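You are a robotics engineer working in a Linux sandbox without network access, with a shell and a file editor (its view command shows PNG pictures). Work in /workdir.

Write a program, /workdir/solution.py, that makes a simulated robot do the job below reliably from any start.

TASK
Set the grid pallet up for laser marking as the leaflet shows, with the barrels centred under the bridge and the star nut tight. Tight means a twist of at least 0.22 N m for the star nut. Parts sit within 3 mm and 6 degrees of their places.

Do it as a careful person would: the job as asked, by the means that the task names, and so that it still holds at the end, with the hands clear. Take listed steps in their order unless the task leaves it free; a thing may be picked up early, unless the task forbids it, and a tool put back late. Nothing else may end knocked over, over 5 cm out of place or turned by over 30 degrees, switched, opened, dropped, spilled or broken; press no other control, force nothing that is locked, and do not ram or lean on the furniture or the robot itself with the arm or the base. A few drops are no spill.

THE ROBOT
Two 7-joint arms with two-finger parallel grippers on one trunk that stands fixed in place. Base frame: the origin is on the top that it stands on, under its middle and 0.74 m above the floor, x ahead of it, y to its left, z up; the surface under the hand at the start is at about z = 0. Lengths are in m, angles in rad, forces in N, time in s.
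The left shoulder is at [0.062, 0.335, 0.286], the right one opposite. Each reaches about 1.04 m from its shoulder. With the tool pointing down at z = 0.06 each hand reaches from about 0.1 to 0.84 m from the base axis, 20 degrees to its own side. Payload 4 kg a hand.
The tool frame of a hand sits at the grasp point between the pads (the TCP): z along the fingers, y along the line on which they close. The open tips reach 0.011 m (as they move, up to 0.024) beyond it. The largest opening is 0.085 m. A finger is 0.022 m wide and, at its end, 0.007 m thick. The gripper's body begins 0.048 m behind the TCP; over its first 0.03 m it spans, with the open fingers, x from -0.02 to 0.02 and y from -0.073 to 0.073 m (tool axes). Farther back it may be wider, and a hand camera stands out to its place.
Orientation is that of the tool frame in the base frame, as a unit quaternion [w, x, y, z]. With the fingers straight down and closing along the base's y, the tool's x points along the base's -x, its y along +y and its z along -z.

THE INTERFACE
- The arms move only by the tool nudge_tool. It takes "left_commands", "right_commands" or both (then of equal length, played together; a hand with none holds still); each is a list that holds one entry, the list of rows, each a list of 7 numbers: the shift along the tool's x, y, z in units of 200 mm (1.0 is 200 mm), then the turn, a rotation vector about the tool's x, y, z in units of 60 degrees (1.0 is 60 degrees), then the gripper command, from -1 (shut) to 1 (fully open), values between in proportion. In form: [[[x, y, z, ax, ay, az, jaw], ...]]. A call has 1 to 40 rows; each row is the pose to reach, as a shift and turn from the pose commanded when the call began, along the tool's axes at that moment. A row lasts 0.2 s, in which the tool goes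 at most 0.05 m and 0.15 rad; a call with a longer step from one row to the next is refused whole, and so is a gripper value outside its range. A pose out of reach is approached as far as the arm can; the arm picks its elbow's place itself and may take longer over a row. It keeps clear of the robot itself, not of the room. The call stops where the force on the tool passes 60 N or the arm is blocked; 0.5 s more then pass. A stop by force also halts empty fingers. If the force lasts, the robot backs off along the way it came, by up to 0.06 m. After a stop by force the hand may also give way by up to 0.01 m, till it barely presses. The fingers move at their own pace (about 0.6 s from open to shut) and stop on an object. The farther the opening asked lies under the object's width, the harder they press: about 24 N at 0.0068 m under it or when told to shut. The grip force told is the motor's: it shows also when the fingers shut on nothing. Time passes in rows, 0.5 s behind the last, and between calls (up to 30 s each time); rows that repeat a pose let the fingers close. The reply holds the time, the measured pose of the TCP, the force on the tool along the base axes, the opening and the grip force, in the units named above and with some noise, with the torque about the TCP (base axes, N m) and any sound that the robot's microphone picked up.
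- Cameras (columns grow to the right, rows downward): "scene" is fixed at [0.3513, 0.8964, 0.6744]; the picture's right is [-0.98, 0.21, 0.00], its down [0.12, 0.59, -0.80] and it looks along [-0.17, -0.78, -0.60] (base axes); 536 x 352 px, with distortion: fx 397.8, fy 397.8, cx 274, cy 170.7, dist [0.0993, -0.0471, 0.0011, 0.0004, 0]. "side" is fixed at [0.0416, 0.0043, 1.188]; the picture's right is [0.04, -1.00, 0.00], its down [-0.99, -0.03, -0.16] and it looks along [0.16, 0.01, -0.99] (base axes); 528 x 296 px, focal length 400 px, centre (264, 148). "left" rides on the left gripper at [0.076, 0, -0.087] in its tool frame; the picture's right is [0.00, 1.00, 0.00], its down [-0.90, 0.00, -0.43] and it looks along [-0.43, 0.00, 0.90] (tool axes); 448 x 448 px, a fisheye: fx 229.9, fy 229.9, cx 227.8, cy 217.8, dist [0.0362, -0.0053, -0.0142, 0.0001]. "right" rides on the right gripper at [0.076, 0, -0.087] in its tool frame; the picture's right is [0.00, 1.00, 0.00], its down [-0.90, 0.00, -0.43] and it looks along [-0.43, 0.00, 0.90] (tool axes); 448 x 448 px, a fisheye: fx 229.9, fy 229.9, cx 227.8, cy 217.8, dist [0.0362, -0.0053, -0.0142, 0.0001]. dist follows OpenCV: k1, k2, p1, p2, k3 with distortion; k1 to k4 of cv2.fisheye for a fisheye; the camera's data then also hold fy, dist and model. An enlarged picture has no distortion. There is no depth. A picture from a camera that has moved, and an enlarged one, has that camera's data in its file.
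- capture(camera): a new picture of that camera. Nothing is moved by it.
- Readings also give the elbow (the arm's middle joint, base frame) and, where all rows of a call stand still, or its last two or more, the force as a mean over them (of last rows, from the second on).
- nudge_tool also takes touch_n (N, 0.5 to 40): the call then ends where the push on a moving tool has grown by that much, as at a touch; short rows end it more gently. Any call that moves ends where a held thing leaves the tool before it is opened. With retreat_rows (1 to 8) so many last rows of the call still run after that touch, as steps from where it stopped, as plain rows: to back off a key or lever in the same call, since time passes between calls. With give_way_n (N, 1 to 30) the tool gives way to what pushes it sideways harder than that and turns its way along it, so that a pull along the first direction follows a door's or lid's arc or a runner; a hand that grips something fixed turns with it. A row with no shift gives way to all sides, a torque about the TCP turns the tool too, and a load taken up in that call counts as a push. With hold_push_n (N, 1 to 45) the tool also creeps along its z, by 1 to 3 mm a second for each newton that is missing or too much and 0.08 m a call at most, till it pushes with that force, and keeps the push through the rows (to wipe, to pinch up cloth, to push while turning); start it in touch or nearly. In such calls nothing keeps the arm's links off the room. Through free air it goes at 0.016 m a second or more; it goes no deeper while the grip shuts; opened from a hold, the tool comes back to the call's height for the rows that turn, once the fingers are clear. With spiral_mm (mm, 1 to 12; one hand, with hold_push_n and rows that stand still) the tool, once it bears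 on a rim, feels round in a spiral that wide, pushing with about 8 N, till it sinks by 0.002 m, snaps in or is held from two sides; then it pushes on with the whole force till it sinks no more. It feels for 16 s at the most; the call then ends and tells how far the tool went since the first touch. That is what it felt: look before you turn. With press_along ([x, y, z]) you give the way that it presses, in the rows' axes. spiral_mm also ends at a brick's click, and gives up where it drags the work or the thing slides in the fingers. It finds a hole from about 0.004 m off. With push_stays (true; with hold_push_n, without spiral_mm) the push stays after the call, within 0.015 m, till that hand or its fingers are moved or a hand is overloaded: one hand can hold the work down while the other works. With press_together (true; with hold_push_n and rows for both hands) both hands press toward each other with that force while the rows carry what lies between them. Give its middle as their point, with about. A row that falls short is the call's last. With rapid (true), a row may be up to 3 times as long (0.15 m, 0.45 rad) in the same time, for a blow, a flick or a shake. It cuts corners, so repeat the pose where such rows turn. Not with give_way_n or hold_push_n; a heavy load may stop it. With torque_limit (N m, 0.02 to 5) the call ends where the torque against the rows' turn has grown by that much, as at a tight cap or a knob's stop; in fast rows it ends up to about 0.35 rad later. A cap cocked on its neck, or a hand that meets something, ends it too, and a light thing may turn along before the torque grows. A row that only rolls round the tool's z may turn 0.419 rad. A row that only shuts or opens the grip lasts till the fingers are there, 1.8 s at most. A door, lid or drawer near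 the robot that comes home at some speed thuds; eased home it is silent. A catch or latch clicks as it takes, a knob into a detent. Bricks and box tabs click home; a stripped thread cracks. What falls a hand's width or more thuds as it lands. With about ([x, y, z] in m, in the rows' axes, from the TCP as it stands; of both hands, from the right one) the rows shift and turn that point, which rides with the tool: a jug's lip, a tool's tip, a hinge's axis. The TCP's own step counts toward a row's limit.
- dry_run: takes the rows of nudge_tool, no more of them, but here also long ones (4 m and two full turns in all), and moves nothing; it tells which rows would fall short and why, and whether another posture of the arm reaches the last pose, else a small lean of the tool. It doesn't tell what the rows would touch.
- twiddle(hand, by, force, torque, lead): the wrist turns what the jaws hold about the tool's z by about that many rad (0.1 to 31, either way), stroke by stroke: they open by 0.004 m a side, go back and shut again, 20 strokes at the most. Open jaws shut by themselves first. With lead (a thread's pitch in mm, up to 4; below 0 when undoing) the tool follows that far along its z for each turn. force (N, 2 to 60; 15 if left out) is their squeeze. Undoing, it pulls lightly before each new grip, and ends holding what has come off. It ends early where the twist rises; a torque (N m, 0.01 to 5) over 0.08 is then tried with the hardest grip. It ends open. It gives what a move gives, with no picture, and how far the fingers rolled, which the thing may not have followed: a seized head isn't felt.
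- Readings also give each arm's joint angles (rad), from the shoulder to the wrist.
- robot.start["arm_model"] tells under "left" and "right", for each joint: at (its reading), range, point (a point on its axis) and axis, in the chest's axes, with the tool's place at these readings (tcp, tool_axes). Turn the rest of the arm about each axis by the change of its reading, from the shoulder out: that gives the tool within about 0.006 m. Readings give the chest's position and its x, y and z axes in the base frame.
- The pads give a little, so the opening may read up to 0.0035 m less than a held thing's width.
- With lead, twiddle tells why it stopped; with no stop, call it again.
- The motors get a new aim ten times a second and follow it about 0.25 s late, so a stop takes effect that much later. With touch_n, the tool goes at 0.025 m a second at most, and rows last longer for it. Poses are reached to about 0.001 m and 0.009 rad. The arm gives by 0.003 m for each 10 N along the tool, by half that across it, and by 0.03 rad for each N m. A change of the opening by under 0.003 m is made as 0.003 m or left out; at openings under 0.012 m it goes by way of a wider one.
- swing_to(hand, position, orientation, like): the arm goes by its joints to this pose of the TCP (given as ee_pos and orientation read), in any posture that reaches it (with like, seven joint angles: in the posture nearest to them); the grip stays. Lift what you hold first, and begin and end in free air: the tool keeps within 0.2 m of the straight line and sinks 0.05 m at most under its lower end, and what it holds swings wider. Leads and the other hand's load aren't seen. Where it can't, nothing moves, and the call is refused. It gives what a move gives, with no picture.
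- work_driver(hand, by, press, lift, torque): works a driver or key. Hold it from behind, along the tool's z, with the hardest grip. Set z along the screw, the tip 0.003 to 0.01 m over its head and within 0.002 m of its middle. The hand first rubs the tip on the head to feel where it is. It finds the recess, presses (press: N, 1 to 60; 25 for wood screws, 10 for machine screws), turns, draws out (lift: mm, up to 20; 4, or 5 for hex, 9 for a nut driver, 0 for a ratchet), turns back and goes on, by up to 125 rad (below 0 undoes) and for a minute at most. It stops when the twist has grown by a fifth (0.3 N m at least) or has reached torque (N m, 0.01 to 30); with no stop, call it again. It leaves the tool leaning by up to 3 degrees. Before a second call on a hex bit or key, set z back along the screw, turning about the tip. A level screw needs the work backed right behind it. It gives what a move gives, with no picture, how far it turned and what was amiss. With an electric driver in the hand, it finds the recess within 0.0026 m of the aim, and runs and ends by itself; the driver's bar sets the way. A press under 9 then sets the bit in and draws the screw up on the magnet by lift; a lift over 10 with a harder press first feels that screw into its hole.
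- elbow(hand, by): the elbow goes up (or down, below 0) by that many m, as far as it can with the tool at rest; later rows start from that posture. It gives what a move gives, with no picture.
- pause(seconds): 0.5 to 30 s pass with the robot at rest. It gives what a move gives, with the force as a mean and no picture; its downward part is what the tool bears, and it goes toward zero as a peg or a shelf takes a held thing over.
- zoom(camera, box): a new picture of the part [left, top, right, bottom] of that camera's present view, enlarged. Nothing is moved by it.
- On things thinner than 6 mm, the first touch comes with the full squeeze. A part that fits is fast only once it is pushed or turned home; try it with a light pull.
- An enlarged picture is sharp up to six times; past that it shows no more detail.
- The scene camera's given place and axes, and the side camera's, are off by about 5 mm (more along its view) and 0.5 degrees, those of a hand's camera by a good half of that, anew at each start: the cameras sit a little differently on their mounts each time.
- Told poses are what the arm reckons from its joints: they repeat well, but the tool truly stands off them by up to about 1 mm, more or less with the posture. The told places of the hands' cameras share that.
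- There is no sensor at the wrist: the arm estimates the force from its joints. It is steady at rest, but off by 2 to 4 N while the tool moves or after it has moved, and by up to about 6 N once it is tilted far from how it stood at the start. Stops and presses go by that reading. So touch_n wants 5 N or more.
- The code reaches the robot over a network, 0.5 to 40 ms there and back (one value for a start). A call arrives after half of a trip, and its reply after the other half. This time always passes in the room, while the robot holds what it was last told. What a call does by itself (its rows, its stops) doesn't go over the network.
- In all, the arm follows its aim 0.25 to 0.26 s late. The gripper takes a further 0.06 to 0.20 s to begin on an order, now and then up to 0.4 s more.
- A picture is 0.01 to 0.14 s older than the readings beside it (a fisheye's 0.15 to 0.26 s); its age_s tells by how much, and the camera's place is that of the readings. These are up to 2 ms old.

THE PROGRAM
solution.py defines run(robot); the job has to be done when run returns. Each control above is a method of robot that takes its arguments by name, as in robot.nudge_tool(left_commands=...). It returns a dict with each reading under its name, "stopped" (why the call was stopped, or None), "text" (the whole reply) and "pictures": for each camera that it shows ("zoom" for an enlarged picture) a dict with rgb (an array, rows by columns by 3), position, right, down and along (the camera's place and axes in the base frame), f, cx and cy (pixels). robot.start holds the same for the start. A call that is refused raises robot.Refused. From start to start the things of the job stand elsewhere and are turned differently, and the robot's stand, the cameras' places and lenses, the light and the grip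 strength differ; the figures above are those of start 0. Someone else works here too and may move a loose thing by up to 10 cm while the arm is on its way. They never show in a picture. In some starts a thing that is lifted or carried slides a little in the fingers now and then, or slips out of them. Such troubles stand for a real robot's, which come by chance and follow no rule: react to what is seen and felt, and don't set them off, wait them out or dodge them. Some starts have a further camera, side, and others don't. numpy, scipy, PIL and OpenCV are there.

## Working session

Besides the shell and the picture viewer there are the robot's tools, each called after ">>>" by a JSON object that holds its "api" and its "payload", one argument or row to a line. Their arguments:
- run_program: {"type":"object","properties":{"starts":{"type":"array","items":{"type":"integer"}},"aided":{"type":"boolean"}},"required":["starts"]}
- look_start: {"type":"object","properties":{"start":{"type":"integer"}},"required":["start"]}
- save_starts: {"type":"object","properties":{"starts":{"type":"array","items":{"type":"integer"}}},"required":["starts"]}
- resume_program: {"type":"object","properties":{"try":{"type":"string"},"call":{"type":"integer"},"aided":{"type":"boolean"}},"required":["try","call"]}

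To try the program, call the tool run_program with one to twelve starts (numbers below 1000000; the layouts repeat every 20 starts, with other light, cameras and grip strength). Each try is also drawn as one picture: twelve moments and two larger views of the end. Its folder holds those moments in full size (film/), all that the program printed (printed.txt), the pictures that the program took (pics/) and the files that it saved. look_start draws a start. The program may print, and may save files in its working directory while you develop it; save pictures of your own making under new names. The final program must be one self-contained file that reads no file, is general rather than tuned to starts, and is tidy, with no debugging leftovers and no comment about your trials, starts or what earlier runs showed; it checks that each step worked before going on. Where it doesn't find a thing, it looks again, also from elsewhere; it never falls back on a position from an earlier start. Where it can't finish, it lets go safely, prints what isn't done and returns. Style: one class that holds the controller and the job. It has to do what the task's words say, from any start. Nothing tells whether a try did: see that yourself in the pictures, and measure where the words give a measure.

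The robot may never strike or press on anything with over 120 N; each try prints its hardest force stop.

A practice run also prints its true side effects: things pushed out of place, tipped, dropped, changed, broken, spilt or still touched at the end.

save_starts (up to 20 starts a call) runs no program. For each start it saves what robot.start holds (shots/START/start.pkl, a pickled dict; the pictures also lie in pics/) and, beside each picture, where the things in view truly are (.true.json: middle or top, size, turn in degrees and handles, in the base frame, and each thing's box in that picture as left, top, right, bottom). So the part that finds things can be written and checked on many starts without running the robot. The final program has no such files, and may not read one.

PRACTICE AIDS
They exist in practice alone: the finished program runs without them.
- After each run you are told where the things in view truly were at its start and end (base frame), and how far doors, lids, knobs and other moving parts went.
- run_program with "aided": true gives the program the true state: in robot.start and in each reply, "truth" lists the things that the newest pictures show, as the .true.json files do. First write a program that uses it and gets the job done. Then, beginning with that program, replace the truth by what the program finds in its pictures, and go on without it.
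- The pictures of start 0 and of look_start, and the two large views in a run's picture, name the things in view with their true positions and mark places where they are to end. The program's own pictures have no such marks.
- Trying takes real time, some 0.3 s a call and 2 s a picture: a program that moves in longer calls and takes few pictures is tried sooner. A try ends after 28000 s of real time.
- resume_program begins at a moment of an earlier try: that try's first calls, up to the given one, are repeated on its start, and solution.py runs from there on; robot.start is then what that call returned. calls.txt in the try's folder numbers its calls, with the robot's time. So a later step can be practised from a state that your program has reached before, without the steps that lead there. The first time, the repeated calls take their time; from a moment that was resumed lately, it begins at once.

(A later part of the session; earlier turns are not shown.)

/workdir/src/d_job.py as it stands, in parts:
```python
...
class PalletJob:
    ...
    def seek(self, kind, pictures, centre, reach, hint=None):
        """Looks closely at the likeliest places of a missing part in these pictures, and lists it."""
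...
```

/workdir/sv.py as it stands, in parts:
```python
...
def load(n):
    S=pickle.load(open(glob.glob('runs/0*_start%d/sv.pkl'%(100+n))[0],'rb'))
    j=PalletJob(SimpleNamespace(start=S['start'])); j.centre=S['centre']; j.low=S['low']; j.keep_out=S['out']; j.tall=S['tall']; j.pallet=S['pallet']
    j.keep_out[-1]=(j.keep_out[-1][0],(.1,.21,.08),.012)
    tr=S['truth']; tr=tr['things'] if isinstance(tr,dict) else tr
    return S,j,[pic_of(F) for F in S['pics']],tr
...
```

```bash
cd /workdir; python3 - <<'E'
import pickle,numpy as np
np.set_printoptions(precision=3,suppress=True,linewidth=170)
S=pickle.load(open('runs/029_start227/seek.pkl','rb'))[0]
for b in S['out']: print(b[0][:3,3],np.degrees(np.arctan2(b[0][1,1],b[0][0,1]))-90,np.array(b[1]),b[2])
print(S['pallet']['left'][:3,3])
E
```

```text
[0.06  0.33  0.143] 0.0 [0.    0.    0.143] 0.064
[ 0.06  -0.33   0.143] 0.0 [0.    0.    0.143] 0.064
[ 0.592 -0.063  0.   ] -12.605071492878096 [0.1   0.225 0.08 ] 0.0
[0.265 0.285 0.01 ] -90.0 [0.085 0.015 0.007] 0.0
[ 0.289 -0.303  0.005] -90.0 [0.108 0.03  0.003] 0.0
[0.    0.    0.025] 0.0 [0.    0.    0.025] 0.05
[-0.08  0.    0.41] 0.0 [0.   0.   0.33] 0.025
[-0.012  0.     0.085] 0.0 [0.088 0.03  0.01 ] 0.0
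[0.06  0.33  0.143] 0.0 [0.    0.    0.143] 0.052
[ 0.06  -0.33   0.143] 0.0 [0.    0.    0.143] 0.052
[ 0.743 -0.002  0.5  ] 0.0 [0.02 1.   0.5 ] 0.0
[ 0.56  -0.056  0.132] -12.605071492878096 [0.   0.21 0.15] 0.003
[0.37 0.   0.  ]
```

```bash
cd /workdir && ls && wc -l src/*.py && cat src/d_job.py
```

```text
build.sh
cal.py
cals.pkl
cands.pkl
dbg.py
dd.py
dev1.py
ed.py
er.py
er2.py
er3.py
er4.py
er5.py
fa.py
fv.py
kin.py
ld.py
lg.sh
lib0.py
m.png
m1.png
m_scene.png
m_side.png
mont.py
nt.py
o1.txt
o2.txt
ortho.py
pics
rf.py
runs
shots
sk.py
sk2.py
sk3.py
sk4.py
sk5.py
sk6.py
sk7.py
sk8.py
sm.py
solution.py
src
src_v1
src_v2
src_v3
src_v4
start0
sv.py
sv2.py
t0.py
t1.py
t2.py
tp.py
tp2.py
tp3.py
ud.py
up.py
vc.py
vs.py
vt.py
vt1.py
vt2.py
vt3.py
vt4.py
vt5.py
vt6.py
vt7.py
vt8.py
x_drop.py
x_move.py
x_slip.py
x_survey.py
x_tag.py
x_tag2.py
  124 src/a_head.py
  149 src/b_parts.py
  343 src/c_vision.py
  865 src/d_job.py
 1481 total

# ----------------------------------------------------------------------------------------- job

CRUISE = 0.16                   # height of the TCP on its way over the bench
OPEN = 0.085
LEANS = [0.0] + [sign * lean for lean in (0.12, 0.25, 0.4, 0.6, 0.7, 0.79, 0.87, 0.97)
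                 for sign in (1, -1)]
LOOKOUTS = [(0.0, 0.36), (-0.6, 0.42), (-1.15, 0.3), (1.1, 0.3)]            # outward bearing and radius
LOOK_YAWS = (0.0, 1.2, -1.2)    # how the cameras are turned there in the first and in further rounds
GRID_VIEWS = [(-1.9, 0.22), (-1.2, 0.115), (1.9, 0.115), (1.2, 0.22),       # yaw and height
              (0.6, 0.16), (-0.6, 0.16), (-1.6, 0.16), (1.6, 0.16)]
SHIFTS = [(0, 0), (0, 0.002), (0, 0.006), (0.007, 0.001), (-0.007, 0.001)]  # of a grip: aside and up
HOPELESS = 30.0                 # the cost of a move that is not worth trying
WIDELY = 0.016                  # how far from its place a part is sought that may have been moved
BENCH = (0.33, 0.55)            # how far from its middle things may lie
TWIST = 0.33                    # N m on the star nut, half as much again as the job asks


def hover(pose):
    """Where the hand stands to look at what it takes or has left at this pose."""
    return shift(z=0.035) @ pose @ shift(z=-0.04)


def lifted(pose, height):
    return shift(z=max(height - pose[2, 3], 0.0)) @ pose


def close_to(a, b, distance, angle):
    step = step_between(a, b)
    return np.linalg.norm(step[:3]) < distance and np.linalg.norm(step[3:]) < angle


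def paced(way, pace):
    """Poses along a way, at most `pace` apart, and closer together at both ends."""
    steps = np.array([step_between(a, b) for a, b in zip(way, way[1:])])
    rows = np.r_[0, np.cumsum(np.maximum(np.linalg.norm(steps[:, :3], axis=1) / pace,
                                         np.linalg.norm(steps[:, 3:], axis=1) / 0.125) + 1e-6)]
    count = int(rows[-1]) + 3
    speed = np.minimum(np.minimum(np.arange(count), np.arange(count)[::-1]) + 1, 3)
    places = np.interp(np.cumsum(speed) / speed.sum() * rows[-1], rows, np.arange(len(way)))
    legs = np.minimum(places.astype(int), len(steps) - 1)
    return [way[leg] @ twist(steps[leg] * (place - leg)) for leg, place in zip(legs, places)]


def lean_of(pose):
    return np.arctan2(-pose[2, 0], -pose[2, 2])


def upright_for(grip, goals):
    """The goals, without repeats, at which a hand that holds a part so has its fingers down."""
    poses = goals @ grip
    usable = np.flatnonzero((poses[:, 2, 2] < -0.55) & (np.abs(poses[:, 2, 1]) < 0.05))
    return goals[usable[np.unique(poses[usable, :3, :3].round(2).reshape(-1, 9), True, axis=0)[1]]]


def shallow(kind, grip, width):
    """How much deeper the finger tips have to go lest they ride up over the thin tag."""
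    return max(apply(grip, (0, 0, tip_reach(width)))[2] + 0.002, 0.0) if kind is TAG else 0.0


def middle_of(thing):
    return apply(thing.pose, thing.kind.middle)


def around(kind, pose):
    """Points that frame a part at this pose."""
    return apply(pose, (kind.corners - kind.middle) * 1.2 + kind.middle)


class PalletJob:
    """Drives the two arms and sets the pallet up."""

    def __init__(self, robot):
        self.robot = robot
        self.readings = dict(robot.start)
        model = robot.start["arm_model"]
        axes = [*model["left"]["point"][1::2], model["left"]["tcp"]]
        self.links = np.linalg.norm(np.diff(axes, axis=0), axis=1)
        self.shoulder = {hand: np.add([*model[hand]["point"][0][:2], 0],
                                      robot.start["chest position"]) for hand in HANDS}
        self.opening = {hand: OPEN for hand in HANDS}
        # boxes of the stand and the arms' bases, later also of the leaflet and the wall
        self.tall = [rod((0, 0, 0), (0, 0, 0.05), 0.05), rod((0, 0, 0.09), (-0.16, 0, 0.73), 0.025),
                     (shift(-0.012, 0, 0.085), (0.088, 0.03, 0.01), 0.0)]
        self.tall += [rod(point * (1, 1, 0), point, 0.052) for point in self.shoulder.values()]
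        self.sight = {}             # the TCP in the axes of each hand's camera
        self.correction = {hand: np.eye(4) for hand in HANDS}     # of the told camera pose
        self.gain = {hand: np.ones(3) for hand in HANDS}          # white balance
        self.first_views = {hand: self.picture(hand, dict(robot.start["pictures"][hand]))
                            for hand in HANDS}
        self.centre = None          # of the bench
        self.pallet = {}            # its pose, as each hand finds it
        self.by_tint = None         # its holes, from the bluest ring to the reddest
        self.low = []               # boxes of the pallet, its stud, the rack and the tray
        self.keep_out = [rod(point * (1, 1, 0), point, 0.064)      # where no loose part can lie
                         for point in self.shoulder.values()]
        self.things = []
        self.held = None
        self.doubts = []            # places that were searched closely, with the kind sought
        self.shaken = False         # whether what lies on the pallet needs another look

    # ------------------------------------------------------------------------------------ arms

    def call(self, control, **arguments):
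        """Works a control of the arms; gives why it was stopped or refused, or else an empty text."""
        try:
            self.readings.update(getattr(self.robot, control)(**arguments))
        except self.robot.Refused:
            return "refused"
        return self.readings["stopped"] or ""

    def tool(self, hand):
        pose = shift(*self.readings[hand + "_ee_pos"])
        pose[:3, :3] = Rotation.from_quat(np.roll(self.readings[hand + "_orientation"], -1)).as_matrix()
        return pose

    def wrist(self, pose):
        return pose[:3, 3] - self.links[2] * pose[:3, 2]

    def posture(self, hand, pose):
        """Bearing, lift, bend and the three wrist angles that give this pose with the elbow up."""
        upper, fore, _ = self.links
        reach = self.wrist(pose) - self.shoulder[hand]
        bend = np.arccos(np.clip((reach @ reach - upper ** 2 - fore ** 2) / (2 * upper * fore), -1, 1))
        bearing = np.arctan2(reach[1], reach[0])
        lift = (np.arctan2(np.hypot(*reach[:2]), reach[2])
                - np.arctan2(fore * np.sin(bend), upper + fore * np.cos(bend)))
        rest = turn("y", -lift - bend) @ turn("z", -bearing) @ pose @ turn("z", np.pi)
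        return np.array([bearing, lift, bend, np.arctan2(rest[1, 2], rest[0, 2]),
                         np.arccos(rest[2, 2]), np.arctan2(rest[2, 1], -rest[2, 0])])

    def joint_room(self, hand, pose):
        """How far the joint nearest to the end of its range is from it."""
        _, _, bend, roll, pitch, spin = self.posture(hand, pose)
        return min(2.5 - bend, bend - 0.3, 2.0 - pitch, pitch - 0.15, 2.9 - abs(roll), 2.9 - abs(spin))

    def elbow(self, hand, pose):
        bearing, lift = self.posture(hand, pose)[:2]
        return self.shoulder[hand] + apply(turn("z", bearing) @ turn("y", lift), (0, 0, self.links[0]))

    def arm_rods(self, hand, pose):
        elbow, wrist = self.elbow(hand, pose), self.wrist(pose)
        return [rod(self.shoulder[hand], elbow, 0.055), rod(elbow, wrist, 0.055),
                rod(wrist, pose[:3, 3], 0.1)]

    def on_bench(self, but=None):
        """Boxes of all that lies on the bench."""
        return self.low + [box for thing in self.things if thing is not but and thing is not self.held
                           for box in boxes_of(thing.kind, thing.pose)]

    def obstacles(self, hand, but=None):
        """What this hand must keep clear of while the other one is parked."""
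        parked = self.arm_rods(OTHER[hand], self.lookout(OTHER[hand], -1))
        return packed(self.tall + parked + self.on_bench(but))

    def balls(self, hand):
        """Balls in the tool frame that fill the hand and the part in it."""
        if not self.held:
            return hand_balls(self.opening[hand])
        kind = self.held.kind
        grid = itertools.product(*[np.linspace(-half, half, int(half / 0.008) + 2) for half in kind.half])
        load = apply(np.linalg.inv(self.held.grip), kind.middle + np.array(list(grid)))
        return np.vstack([hand_balls(self.held.width), np.c_[load, np.zeros(len(load))]])

    def gaps(self, hand, poses, balls, obstacles):
        """Room left between each obstacle, the bench last, and the hand and forearm at these poses."""
        centres = []
        for pose in poses:
            centres += [apply(pose, balls[:, :3]),
                        np.linspace(self.wrist(pose), self.elbow(hand, pose), 4)]
        centres = np.vstack(centres)
        radii = np.tile(np.r_[balls[:, 3], np.full(4, 0.05)], len(poses))
        room = box_distance(centres, obstacles) - 1.3 * radii[:, None]
        return np.r_[room.min(axis=0), (centres[:, 2] - 1.5 * radii)[radii > 0.01].min()]

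    def lookout(self, hand, index):
        """A pose high over the bench; the last of them is the hand's parking place."""
        bearing, radius = LOOKOUTS[index]
        bearing *= SIDE[hand]
        x, y = self.shoulder[hand][:2] + radius * np.array([np.cos(bearing), np.sin(bearing)])
        return hand_pose((x, y, 0.3), bearing)

    def swing(self, hand, pose):
        """Goes to a pose by the joints, which brings the elbow up; tells whether there was a way."""
        bearing, lift, bend, roll, pitch, spin = self.posture(hand, pose)
        side = SIDE[hand]
        return not self.call(
            "swing_to", hand=hand, position=pose[:3, 3].tolist(),
            orientation=np.roll(Rotation.from_matrix(pose[:3, :3]).as_quat(), 1).tolist(),
            like=[-side * bearing, lift, 0.0, bend, side * roll, pitch, side * spin])

    def follow(self, hand, poses, **options):
        """Plays poses as rows; tells whether they ran to their end."""
        for first in range(0, len(poses), 40):
            tool, batch = self.tool(hand), poses[first:first + 40]
            rows = [[*(step_between(tool, pose) / np.repeat([0.2, np.pi / 3], 3)).tolist(),
                     2 * self.opening[hand] / OPEN - 1] for pose in batch]
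            stopped = self.call("nudge_tool", **{hand + "_commands": [rows]}, **options)
            if stopped or not close_to(self.tool(hand), batch[-1], 0.006, 0.05):
                return False
        return True

    def slide(self, hand, goal, pace=0.02, **options):
        """Goes straight to a pose, by `pace` a row."""
        start = self.tool(hand)
        step = step_between(start, goal)
        count = int(max(np.linalg.norm(step[:3]) / pace, np.linalg.norm(step[3:]) / 0.1)) + 1
        return self.follow(hand, start @ twist(np.linspace(0, step, count + 1)[1:]), **options)

    def settle(self, hand, goal, within=0.0003):
        """Goes to a pose nearby and works off what the sticking joints miss it by."""
        self.slide(hand, goal, 0.01)
        for tries in range(12):
            tool = self.tool(hand)
            miss = step_between(tool, goal)
            if max(apart(tool, goal), 0.06 * np.linalg.norm(miss[3:])) < within * (1 + tries / 12):
                break
            self.follow(hand, [tool @ twist(0.6 * miss)])

    def lower(self, hand, height, pace, force):
        """Goes straight down to a height, or until it meets this force; gives the way left."""
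        tool = self.tool(hand)
        self.slide(hand, shift(z=height - tool[2, 3]) @ tool, pace, touch_n=force)
        return self.tool(hand)[2, 3] - height

    def set_jaws(self, hand, width):
        self.opening[hand] = min(width, OPEN)
        self.follow(hand, [self.tool(hand)] * 2)

    def arc(self, hand, start, goal, inward):
        """Poses round the shoulder from one pose to another, bowed inward."""
        def polar(pose):
            x, y, _ = self.wrist(pose) - self.shoulder[hand]
            bearing = np.arctan2(y, x)
            return bearing, np.hypot(x, y), heading(turn("z", -bearing) @ pose), lean_of(pose)

        ends, poses = np.array([polar(start), polar(goal)]), []
        for share in np.linspace(0, 1, 25)[1:-1]:
            bearing, radius, yaw, lean = ends[0] + share * (ends[1] - ends[0])
            radius = max(radius - min(2 * np.sin(np.pi * share), 1.0) * inward, min(radius, 0.27))
            wrist = self.shoulder[hand] + (radius * np.cos(bearing), radius * np.sin(bearing), 0)
            pose = hand_pose(wrist, bearing + yaw, lean) @ shift(z=self.links[2])
            poses.append(shift(z=-pose[2, 3]) @ pose)
        return [start, *poses, goal]

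    def raised(self, hand, way, least):
        """The way at such heights that the hand and its load pass over all that lies on the bench."""
        balls, heights = self.balls(hand), []
        bench = packed(self.on_bench() + [(shift(z=-1), (2, 2, 1.02), 0.0)])
        for pose in way:
            pose = lifted(pose, least)
            while (box_distance(apply(pose, balls[:, :3]), bench).min(axis=1) - balls[:, 3]).min() < 0.018:
                pose = shift(z=0.005) @ pose
            heights.append(pose[2, 3])
        along = np.r_[0, np.cumsum([apart(a, b) for a, b in zip(way, way[1:])])]
        slopes = np.array(heights) - 0.6 * np.maximum(np.abs(along - along[:, None]) - 0.03, 0)
        return [lifted(pose, height) for pose, height in zip(way, slopes.max(axis=1))]

    def route(self, hand, goal, floors):
        """The way to a pose, no lower than one of these heights, that leaves room enough."""
        start, obstacles, best = self.tool(hand), self.obstacles(hand), (-np.inf, [])
        for least, inward in itertools.product(floors, (0, 0.06, 0.14, -0.08)):
            if best[0] > 0.01 or close_to(lifted(start, 1), lifted(goal, 1), 0.015, 0.2):
                break
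            way = self.raised(hand, self.arc(hand, start, goal, inward), least)
            room = min(self.gaps(hand, way[1:-1], self.balls(hand), obstacles).min(),
                       0.02 + min(self.joint_room(hand, pose) for pose in way) / 5)
            best = max(best, (room - 0.01 * least, way), key=lambda option: option[0])
        return [start, *best[1], goal]

    def travel(self, hand, goal):
        """Rises, goes round what is in the way and comes down to a pose; tells whether it got there.

        Where the arm falls short, it backs off and tries a higher way, at last by its joints.
< truncated lines 357-669 >
...           width=width, opening=opening, goal=goal, step=None)
                        limit = (lopsided + best.cost) / 2
        return best

    def free_spots(self, hand, thing, turns):
        """Poses on the bare mat, easy to get at, for a part that is so many turns from upright."""
        kind = thing.kind
        points = np.array([(x, self.centre[1] + y, 0.015)
                           for x in np.arange(0.12, 0.53, 0.02) for y in np.arange(-0.46, 0.47, 0.02)])
        room = box_distance(points, self.obstacles(hand, but=thing)).min(axis=1) - max(kind.half)
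        reach = np.abs(np.hypot(*(points - self.shoulder[hand])[:, :2].T) - 0.44)
        merit = (np.minimum(room, 0.06) - np.maximum(reach - 0.14, 0)
                 - 0.05 * np.hypot(*(points - middle_of(thing))[:, :2].T))
        spot, yaws = points[merit.argmax()], np.arange(0, 6.28, np.pi / 8)
        if turns == thing.turns > 0:        # the hand leans best across the line from its shoulder
            yaws = yaws[np.abs(np.cos(yaws - np.arctan2(*(spot - self.shoulder[hand])[1::-1]))) < 0.4]
        return np.vstack([shift(*spot[:2]) @ turn("z", yaw) @ rest @ kind.same for yaw in yaws
                          for rest, left in zip(kind.rests, kind.turns) if left == turns])

    def next_move(self, thing, step):
        """The plan that takes a part to its place, or else to the mat, nearer to upright if it can."""
        kind, options = thing.kind, []
        if thing.flat and not thing.turns:
            plan = self.plan(thing, {hand: self.pallet[hand] @ step.place @ kind.same for hand in HANDS},
                             kind.jaws[:1], LEANS[:1] if kind is NUT else LEANS)
            plan.step = step
            options.append((plan.cost - 4 * step.tries, plan))
        for turns in range(max(thing.turns - 1, 0), thing.turns + 1):
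            if not options or options[0][0] > 8 * bool(thing.turns) + 2:
                spots = {hand: self.free_spots(hand, thing, turns) for hand in HANDS}
                plan = self.plan(thing, spots, kind.jaws)
                options.append((plan.cost + 8 * (turns == thing.turns > 0), plan))
        options = [option for option in options if option[1].cost < HOPELESS]
        return min(options, key=lambda option: option[0], default=(0, None))[1]

    # -------------------------------------------------------------------------------- handling

    def holds(self, hand, width):
        return -0.005 < self.readings[hand + "_width"] - width < 0.003

    def take(self, thing, step):
        """Goes to a part, measures it and grips it; gives the plan for it, or None."""
        kind, measured = thing.kind, None
        sure, thing.sure = thing.sure, False
        for _ in range(5):
            plan = self.next_move(thing, step)
            if plan is None:
                self.lose(thing)
                return None
            hand, above = plan.hand, hover(plan.pick)
            if measured == hand and close_to(self.tool(hand), above, 0.02, 0.4):
                break
            self.opening[hand] = min(plan.width + 0.03, OPEN)
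            if not self.travel(hand, above):
                return None
            measured = hand
            if not self.measure(thing, [self.look(hand, around(kind, thing.pose))]) and not sure:
                self.lose(thing)
                return None
        self.opening[hand] = plan.opening
        top = apply(thing.pose, kind.corners)[:, 2].max()
        self.settle(hand, shift(z=np.clip(top - plan.pick[2, 3] + 0.034, 0.012, 0.06)) @ plan.pick, 0.0006)
        deeper = min(shallow(kind, plan.grip, plan.width), 0.004)
        if self.lower(hand, plan.pick[2, 3] - deeper, 0.003, 8) < 0.003 + deeper:
            self.set_jaws(hand, 0.0)
            thing.grip, thing.width = plan.grip @ np.linalg.inv(plan.pick) @ self.tool(hand), plan.width
            if self.holds(hand, plan.width):
                self.held, thing.hand = thing, hand
                self.measure_grip(hand, lifted=False)
                return plan
            self.set_jaws(hand, plan.opening)
        self.slide(hand, shift(z=0.04) @ self.tool(hand))
        self.lose(thing)
        return None

    def measure_grip(self, hand, lifted=True):
        """Sees how the held part sits in the fingers; once lifted, it may have slid and tilted."""
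        tool, thing = self.tool(hand), self.held
        expected = tool @ np.linalg.inv(thing.grip)
        corners = around(thing.kind, expected)
        picture = self.look(hand, np.vstack([corners, corners - (0, 0, 0.008 * lifted)]))
        pads = shift(*apply(tool, (0, 0, tip_reach(thing.width) - 0.006))) @ turn("z", heading(tool))
        span, trust = (0.003, 0.002, 0, 0, 0, 0), (0.003, 0.002, 0.0001, 0.002, 0.002, 0.005)
        if lifted:
            span, trust = (0.004, 0.001, 0.008, 0, 0.15, 0), (0.0005, 0.001, 0.003, 0.002, 0.015, 0.005)
        pose, share = fit([picture], thing.kind, expected, pads, span, trust)
        if share > 0.3:
            thing.grip = np.linalg.inv(pose) @ tool

    def measure_goal(self, hand, goal):
        """Where a goal on the pallet is, by the holes that the camera sees round the held part."""
        pallet = self.pallet[hand]
        near = HOLES[np.hypot(*(apply(pallet, HOLES) - goal[:3, 3])[:, :2].T) < 0.07]
        picture = self.look(hand, apply(pallet, near))
        picture.blinds += boxes_of(self.held.kind, self.tool(hand) @ np.linalg.inv(self.held.grip))
        picture.blinds += [box for thing in self.things if thing.placed
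                           for box in boxes_of(thing.kind, thing.pose)]
        seen, share = fit([picture], PALLET, pallet, shift(*goal[:3, 3]), (0.002, 0.002, 0, 0, 0, 0),
                          (0.002, 0.002, 0.001, 0.003, 0.003, 0.01))
        return seen @ np.linalg.inv(pallet) @ goal if share > 0.3 else goal

    def set_down(self, hand, goal, step=None):
        """Carries the held part over a goal and lowers it by touch; tells whether it got there."""
        thing, rims = self.held, step.rims if step else []
        entry = max(rims, default=0.005)
        slack = 0.01 if thing.kind is NUT else min(rims, default=0.016) / 2
        self.slide(hand, shift(z=0.02) @ self.tool(hand), 0.008)
        above = shift(z=entry + 0.02) @ goal @ thing.grip
        if not (self.holds(hand, thing.width) and self.travel(hand, above)):
            return False
        for _ in range(3):
            if not self.holds(hand, thing.width):
                break
            self.measure_grip(hand)
            seen = self.measure_goal(hand, goal) if step else goal
            seat = seen @ thing.grip
            self.settle(hand, shift(z=entry + 0.006) @ seat, 0.0003 if step else 0.001)
            if not self.holds(hand, thing.width):
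                break
            over = self.lower(hand, seat[2, 3] - 0.008, 0.002, 6) - 0.008
            if over > slack and all(abs(over - rim) > 0.005 for rim in rims):
                over = self.lower(hand, seat[2, 3] - 0.008, 0.002, 14) - 0.008
            elif over > slack:
                tool = self.tool(hand)
                self.follow(hand, [tool] * 2, hold_push_n=10, spiral_mm=3,
                            press_along=(-tool[2, :3]).tolist())
                over = self.lower(hand, seat[2, 3] - 0.008, 0.002, 6) - 0.008
            if over < slack:
                vars(thing).update(vars(loose_part(thing.kind, seen)))
                return self.holds(hand, thing.width)
            self.slide(hand, shift(z=entry + 0.02 - over) @ self.tool(hand), 0.005)
        return False

    def let_go(self, hand):
        """Opens the fingers as far as there is room and backs off to look."""
        tool, thing = self.tool(hand), self.held
        opening = self.cost(hand, tool, thing.width, (0.012, 0.006), self.obstacles(hand))[1]
        self.set_jaws(hand, opening or thing.width + 0.006)
        self.held = None
        self.slide(hand, shift(z=0.035) @ tool, 0.01)
        self.opening[hand] = min(thing.width + 0.03, OPEN)
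        self.slide(hand, hover(tool))

    def lay_aside(self, hand):
        """Sets the held part down on the mat, as low as the fingers allow; tells whether it got there."""
        thing, obstacles = self.held, self.obstacles(hand)
        spots = self.free_spots(hand, thing, thing.turns)
        for height in (0.0, 0.004, 0.008, 0.014):
            _, goal = self.best_release(hand, thing.grip, thing.width, shift(z=height) @ spots, obstacles)
            if goal is not None:
                return self.set_down(hand, goal)
        return False

    def recover(self, hand, goal):
        """Looks for the part that has left the fingers: at its goal if that is near, else all round."""
        thing, tool = self.held, self.tool(hand)
        self.held, self.shaken = None, True
        self.slide(hand, lifted(tool, CRUISE))
        self.opening[hand] = OPEN
        vars(thing).update(vars(loose_part(thing.kind, goal)))
        point = middle_of(thing)
        if (thing.kind is NUT or apart(tool, goal @ thing.grip) > 0.04 or not self.examine(thing)
                or np.linalg.norm(middle_of(thing) - point) > 0.002):
            self.lose(thing, tool[:3, 3])

    def tighten(self, hand):
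        """Screws the held nut down until its twist rises to the torque asked, and lets go of it."""
        nut = self.held
        tight = any("torque" in self.call("twiddle", hand=hand, by=31, torque=TWIST, lead=1.25)
                    for _ in range(5))
        turned = self.tool(hand) @ np.linalg.inv(nut.grip)
        nut.pose = shift(*nut.pose[:3, 3]) @ turn("z", heading(turned))
        self.let_go(hand)
        pictures = self.look_about(middle_of(nut), CRUISE + 0.02, around(NUT, nut.pose))
        seen, share = refit(pictures, NUT, nut.pose, 0.003, 0.007)
        if not tight or share < 0.3 or seen[2, 3] - nut.pose[2, 3] > 0.003:
            raise RuntimeError("the star nut could not be screwed down tight")

    # ------------------------------------------------------------------------------- the steps

    def steps(self):
        """The leaflet's steps. rims are the heights over its place at which a part may catch."""
        blue, red = self.by_tint[:2], self.by_tint[-2:]
        vee, nest = (shift(*pair.mean(axis=0)) @ turn("z", np.arctan2(*(pair[1] - pair[0])[1::-1]))
                     for pair in (red, blue))
        stud = apply(self.pallet["left"], red.mean(axis=0))
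        self.low.append(rod(stud, (*stud[:2], STUD_TOP - 0.004), 0.004))
        steps = [(PIN, shift(*hole) @ shift(z=-SOCKET), [SOCKET]) for hole in (*red, *blue)]
        steps += [(VEE, vee, [STUD_TOP - TOP, 0.018]), (NEST, nest, [0.018]),
                  (TAG, nest @ shift(z=0.022), [0.005, 0.002])]
        steps += [(BARREL, vee @ shift(x, 0, 0.033) @ turn("z", np.pi / 2), []) for x in (0.03, -0.03)]
        steps += [(BRIDGE, vee @ shift(z=0.033), [STUD_TOP - TOP - 0.042]),
                  (NUT, vee @ shift(z=0.052), [STUD_TOP - TOP - 0.052])]
        return [SimpleNamespace(kind=kind, place=place, rims=rims, thing=None, tries=0, rounds=0)
                for kind, place, rims in steps]

    def sits(self, thing, step):
        """Whether a part lies well within what the job allows of its place."""
        miss = step_between(self.pallet["left"] @ step.place @ shift(*thing.kind.middle),
                            thing.pose @ shift(*thing.kind.middle))
        askew = abs(np.sin(heading(thing.pose) - heading(self.pallet["left"] @ step.place)))
        return (not thing.turns and np.hypot(*miss[:2]) < 0.0023 and abs(miss[2]) < 0.004
                and (askew < 0.07 or thing.kind.period < np.pi))

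    def work_on(self, step):
        """Brings a step one move nearer to being done."""
        kind = step.kind
        loose = [thing for thing in self.things if thing.kind is kind and not thing.placed]
        if not loose:
            self.seek(kind, self.look_round(LOOK_YAWS[step.rounds % len(LOOK_YAWS)]), self.centre, BENCH)
            step.rounds += 1
            return
        thing = loose[0]
        if kind is not NUT and self.sits(thing, step):
            step.thing, thing.placed = thing, True
            return
        plan = self.take(thing, step)
        if plan is None:
            return
        hand, there = plan.hand, self.set_down(plan.hand, plan.goal, plan.step)
        if there and plan.step and kind is NUT:
            self.tighten(hand)
            step.thing = thing
        elif there or self.holds(hand, thing.width) and self.lay_aside(hand):
            self.let_go(hand)
            if not (self.measure(thing, [self.look(hand, around(kind, thing.pose))], 0.004)
                    or self.examine(thing)):
                self.lose(thing)
        elif self.holds(hand, thing.width):
            raise RuntimeError(f"the {kind.name} cannot be set down")
        else:
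            self.recover(hand, plan.goal)

    def review(self, steps):
        """Looks again at the parts that merely lie in their places, and reopens the steps of strays."""
        steps = [step for step in steps if step.thing and step.kind in (TAG, BARREL, BRIDGE)]
        self.shaken = False
        if not steps:
            return
        points = np.vstack([around(step.kind, step.thing.pose) for step in steps])
        pictures = self.look_about((points.min(axis=0) + points.max(axis=0)) / 2, CRUISE, points)
        for step in steps:
            thing = step.thing
            if not (self.measure(thing, pictures, WIDELY) and self.sits(thing, step)):
                if not (self.examine(thing) and self.sits(thing, step)):
                    step.thing, thing.placed = None, False
                    self.lose(thing)

    def run(self):
        steps = []
        try:
            self.find_bench()
            steps = self.steps()
            while not all(step.thing for step in steps):
                step = next(step for step in steps if not step.thing)
                step.tries += 1
                if step.tries > 14:
                    raise RuntimeError(f"the {step.kind.name} could not be put in its place")
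                self.work_on(step)
                if self.shaken or step is steps[-3] and step.thing:
                    self.review(steps)
        except (RuntimeError, ValueError, self.robot.Refused) as trouble:
            missing = [step.kind.name for step in steps if not step.thing]
            print(f"Not done: {trouble}. Still to be set up: {', '.join(missing) or 'everything'}.")
        self.withdraw()

    def withdraw(self):
        """Lets go of what is still held and takes the hands clear."""
        if self.held:
            hand = self.held.hand
            if self.holds(hand, self.held.width) and not self.lay_aside(hand):
                self.lower(hand, 0.0, 0.005, 6)
            self.let_go(hand)
        for hand in HANDS:
            self.park(hand)


def run(robot):
    PalletJob(robot).run()
```

```bash
cd /workdir && sed -n 255,470p src/d_job.py
```

```text
        along = np.r_[0, np.cumsum([apart(a, b) for a, b in zip(way, way[1:])])]
        slopes = np.array(heights) - 0.6 * np.maximum(np.abs(along - along[:, None]) - 0.03, 0)
        return [lifted(pose, height) for pose, height in zip(way, slopes.max(axis=1))]

    def route(self, hand, goal, floors):
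        """The way to a pose, no lower than one of these heights, that leaves room enough."""
        start, obstacles, best = self.tool(hand), self.obstacles(hand), (-np.inf, [])
        for least, inward in itertools.product(floors, (0, 0.06, 0.14, -0.08)):
            if best[0] > 0.01 or close_to(lifted(start, 1), lifted(goal, 1), 0.015, 0.2):
                break
            way = self.raised(hand, self.arc(hand, start, goal, inward), least)
            room = min(self.gaps(hand, way[1:-1], self.balls(hand), obstacles).min(),
                       0.02 + min(self.joint_room(hand, pose) for pose in way) / 5)
            best = max(best, (room - 0.01 * least, way), key=lambda option: option[0])
        return [start, *best[1], goal]

    def travel(self, hand, goal):
        """Rises, goes round what is in the way and comes down to a pose; tells whether it got there.

        Where the arm falls short, it backs off and tries a higher way, at last by its joints.
        """
        other = OTHER[hand]
        if apart(self.tool(other), self.lookout(other, -1)) > 0.02 and self.pallet:
            self.park(other)
        pace = 0.024 if self.held else 0.036
        lowest = [0.04, CRUISE] if self.held else [CRUISE]
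        for attempt, floors in enumerate((lowest + [0.24, 0.32], [0.24, 0.32], [0.3])):
            if attempt:
                self.slide(hand, lifted(self.tool(hand) @ shift(z=-0.03), 0.2))
            if attempt == 2 and not self.swing(hand, lifted(goal, 0.3)):
                break
            if self.follow(hand, paced(self.route(hand, goal, floors), pace)):
                return True
            if self.held and not self.holds(hand, self.held.width):
                break
        return False

    def park(self, hand):
        self.travel(hand, self.lookout(hand, -1))

    # --------------------------------------------------------------------------------- looking

    def picture(self, hand, data, aim=None):
        """A picture with its camera's true pose and colours, and with what blocks its view."""
        if "tool" not in data:
            data["tool"], data["width"] = self.tool(hand), self.readings[hand + "_width"]
        pose, tcp = np.eye(4), data["tool"][:3, 3]
        pose[:3, :3] = np.c_[data["right"], data["down"], data["along"]]
        sight = self.sight.setdefault(hand, (tcp - data["position"]) @ pose[:3, :3])
        pose[:3, 3] = tcp - pose[:3, :3] @ sight
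        rgb = np.float32(data["rgb"] * self.gain[hand])
        distance = pose[2, 3] if aim is None else np.linalg.norm(aim - pose[:3, 3])
        return SimpleNamespace(
            hand=hand, data=data, rgb=rgb, maps=colour_maps(rgb, distance / data["f"]), f=data["f"],
            cx=data["cx"], cy=data["cy"], fisheye=data["dist"] if data.get("model") == "fisheye" else None,
            pose=pose @ self.correction[hand],
            blinds=finger_boxes(data["tool"], data["width"]) + self.tall)

    def look(self, hand, points=None):
        """A picture of the hand's camera, enlarged round the points if there are any."""
        self.call("pause", seconds=0.5)
        if points is None:
            return self.picture(hand, dict(self.robot.capture(camera=hand)["pictures"][hand]))
        view = self.first_views[hand]
        pixels = project(view, apply(view.data["tool"] @ np.linalg.inv(self.tool(hand)), points))
        size = np.array(view.rgb.shape[1::-1]) - 1
        low, high = np.clip(pixels.min(axis=0), 0, size), np.clip(pixels.max(axis=0), 0, size)
        half = np.clip(max(high - low) / 2 + 8, 38, 150)
        middle = np.clip((low + high) / 2, half, size - half)
        box = [int(value) for value in (*(middle - half), *(middle + half))]
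        data = dict(self.robot.zoom(camera=hand, box=box)["pictures"]["zoom"])
        return self.picture(hand, data, points.mean(axis=0))

    def screened(self, pictures, point, but=None):
        """The pictures, with the known things near a point added to what blocks their view."""
        boxes = self.on_bench(but)
        near = box_distance(np.array([point]), packed(boxes))[0] < 0.12
        boxes = [(shift(z=-0.0015) @ pose, *size) for pose, *size in itertools.compress(boxes, near)]
        return [SimpleNamespace(**{**vars(picture), "blinds": picture.blinds + boxes})
                for picture in pictures]

    def look_round(self, yaw):
        """Pictures of the whole bench, with the cameras turned by a yaw but for the parking places."""
        pictures = []
        for hand in HANDS:
            self.opening[hand] = OPEN
            for index in range(len(LOOKOUTS)):
                turned = turn("z", SIDE[hand] * yaw if index < len(LOOKOUTS) - 1 else 0)
                self.travel(hand, self.lookout(hand, index) @ turned)
                pictures.append(self.look(hand))
        return pictures

    def look_about(self, point, height, points=None):
        """Pictures of one place from three sides, taken from as near to it as a hand gets."""
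        options = []
        for hand in HANDS:
            x, y = point[:2] - self.shoulder[hand][:2]
            bearing, obstacles = np.arctan2(y, x), self.obstacles(hand)
            for radius in np.arange(0.3, 0.75, 0.02):
                above = apply(turn("z", bearing), (radius, 0, height)) + self.shoulder[hand] * (1, 1, 0)
                poses = [hand_pose(above, bearing + yaw) @ shift(0.03) for yaw in (-1.9, 0.0, 1.9)]
                room = min(self.gaps(hand, poses, hand_balls(OPEN), obstacles).min() - 0.005,
                           min(self.joint_room(hand, pose) for pose in poses))
                options.append((abs(radius - np.hypot(x, y)) + 0.05 * radius + 100 * max(-room, 0),
                                hand, poses))
        _, hand, poses = min(options, key=lambda option: option[0])
        self.opening[hand] = OPEN
        if self.posture(hand, self.tool(hand))[5] * self.posture(hand, poses[0])[5] < 0:
            poses.reverse()
        pictures = []
        for pose in poses:
            self.travel(hand, pose)
            pictures.append(self.look(hand, points))
        return pictures

    def find_bench(self):
        """Finds the pallet, the leaflet and the parts, and calibrates the cameras."""
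        for hand in HANDS:
            self.swing(hand, self.lookout(hand, 0))
        pictures = []
        for yaw in LOOK_YAWS:
            pictures += self.look_round(yaw)
            places = search(pictures, PALLET, PALLET.rests, (0.35, 0.0), (0.3, 0.5), 0.003)
            if places:
                break
        else:
            raise RuntimeError("the pallet was not found")
        pallet = places[0][1]
        x, y = pallet[:2, 3]
        self.centre = x - 0.04, y
        for picture in pictures:
            picture.blinds += boxes_of(PALLET, pallet)
        self.tall.append((shift(x + 0.375, y, 0.5), (0.02, 1.0, 0.5), 0.0))      # the wall
        for _, leaflet in search(pictures, LEAFLET, [np.eye(4)], (x + 0.2, y), (0.15, 0.5), 0.003)[:1]:
            self.tall.append((leaflet @ turn("y", 0.5) @ shift(z=0.15), (0, 0.21, 0.15), 0.003))
            self.keep_out.append((leaflet @ shift(0.105), (0.1, 0.225, 0.08), 0.0))
        self.low += boxes_of(PALLET, pallet)
        for hand in HANDS[::-1]:
            self.calibrate(hand, pallet)
        self.low = boxes_of(PALLET, self.pallet["left"])
        pictures = [self.picture(picture.hand, picture.data) for picture in pictures]
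        for kind in (RACK, TRAY):
            for _, pose in search(pictures, kind, kind.rests, self.centre, BENCH, 0.003):
                if self.vacant(kind, pose):
                    self.low += boxes_of(kind, pose)
                    self.keep_out += boxes_of(kind, shift(z=0.003) @ pose)
                    break
        for kind, count in KIT:
            places = search(pictures, kind, [shift(z=kind.stand) @ kind.rests[0]], self.centre, BENCH)
            places.sort(key=lambda place: -place[0] - 0.4 * mat_round(pictures, kind, place[1]))
            for _, pose in places:
                if count and self.vacant(kind, pose):
                    self.things.append(loose_part(kind, pose))
                    count -= 1

    def calibrate(self, hand, pallet):
        """Looks at the hole grid from several sides for the camera's true pose and the pallet's."""
        bearing = np.arctan2(*(pallet[:3, 3] - self.shoulder[hand])[1::-1])
        views = []
        for yaw, height in GRID_VIEWS:
            self.travel(hand, hand_pose((*pallet[:2, 3], height), bearing + yaw) @ shift(-0.04))
            picture = self.look(hand, apply(pallet, HOLES * (1.1, 1.1, 1)))
            seen, share = fit([picture], PALLET, pallet, pallet, (0.014, 0.014, 0, 0, 0, 0.06),
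                              (0.02, 0.02, 0.02, 0.03, 0.03, 0.1))
            if share > 0.35:
                views.append((picture, seen))
            if len(views) == 4:
                break
        if len(views) < 2:
            raise RuntimeError("the pallet's holes could not be made out")

        def misses(guess):
            grid = apply(shift(*guess[6:8]) @ turn("z", guess[8]), HOLES)
            result = [guess[:3] / 0.004, guess[3:6] / 0.006]
            for picture, seen in views:
                camera = picture.pose @ twist(guess[:6])
                rays = apply(np.linalg.inv(picture.pose) @ seen, HOLES) @ camera[:3, :3].T
                met = camera[:3, 3] + rays * (TOP - camera[2, 3]) / rays[:, 2:]
                result.append((met - grid)[:, :2].ravel() / MM)
            return np.concatenate(result)

        best = least_squares(misses, np.r_[np.zeros(6), pallet[:2, 3], heading(pallet)], x_scale=MM).x
        self.correction[hand] = twist(best[:6])
        self.pallet[hand] = shift(*best[6:8]) @ turn("z", best[8])
        face = np.median([colour_at(picture, apply(seen, HOLES + (0.015, 0.015, 0)))
                          for picture, seen in views], axis=(0, 1))
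        self.gain[hand] = face.mean() / face
        rings = np.stack([circle(9, 20, *at) for at in GRID])
        tints = []
        for picture, seen in views:
            red, _, blue = np.moveaxis(colour_at(picture, apply(seen, rings)).mean(axis=1), -1, 0)
            tints.append(np.log(red / blue))
        self.by_tint = HOLES[np.argsort(np.median(tints, axis=0))]

    def vacant(self, kind, pose):
        """Whether a thing could rest here, beside or upon all that is known."""
        middle, bottom = apply(pose, kind.middle), bottom_of(kind, pose)
        free = box_distance(middle[None], packed(self.keep_out + self.tall + self.on_bench())).min()
        borne = box_distance(np.array([(*middle[:2], bottom)]), packed(self.on_bench())).min()
        return free > min(kind.half) / 2 - 0.002 and (borne < 0.012 or bottom < kind.stand + 0.005)

    def identify(self, kind, point, guesses, again=True):
        """Looks closely at a place; gives the share of a part's edges seen there, and its pose."""
        size = np.linalg.norm(kind.half) + 0.01
        pictures = self.screened(self.look_about(point, 0.125, point + circle(size / MM, 0)), point)
        solid = packed([(shift(z=-0.001) @ pose, *sizes) for pose, *sizes in self.on_bench()])
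        options = [locate(pictures, kind, point, solid)]
        options += [refit(pictures, kind, guess, 0.012) for guess in guesses]
        for hole in apply(self.pallet[pictures[0].hand], HOLES) if kind is PIN else []:
            if np.hypot(*(hole - point)[:2]) < 0.012:
                options.append(fit(pictures, PIN, shift(*hole) @ shift(z=-SOCKET), shift(*hole),
                                   np.zeros(6), np.repeat([0.0005, 0.01], 3)))
        share, pose = max(((share * self.vacant(kind, pose), pose) for pose, share in options),
                          key=lambda option: option[0] + 0.04 * (option[1][2, 2] > 0.9))   # few turn over
        middle = apply(pose, kind.middle)
        if again and share > 0.28 and np.hypot(*(middle - point)[:2]) > 0.02:
```

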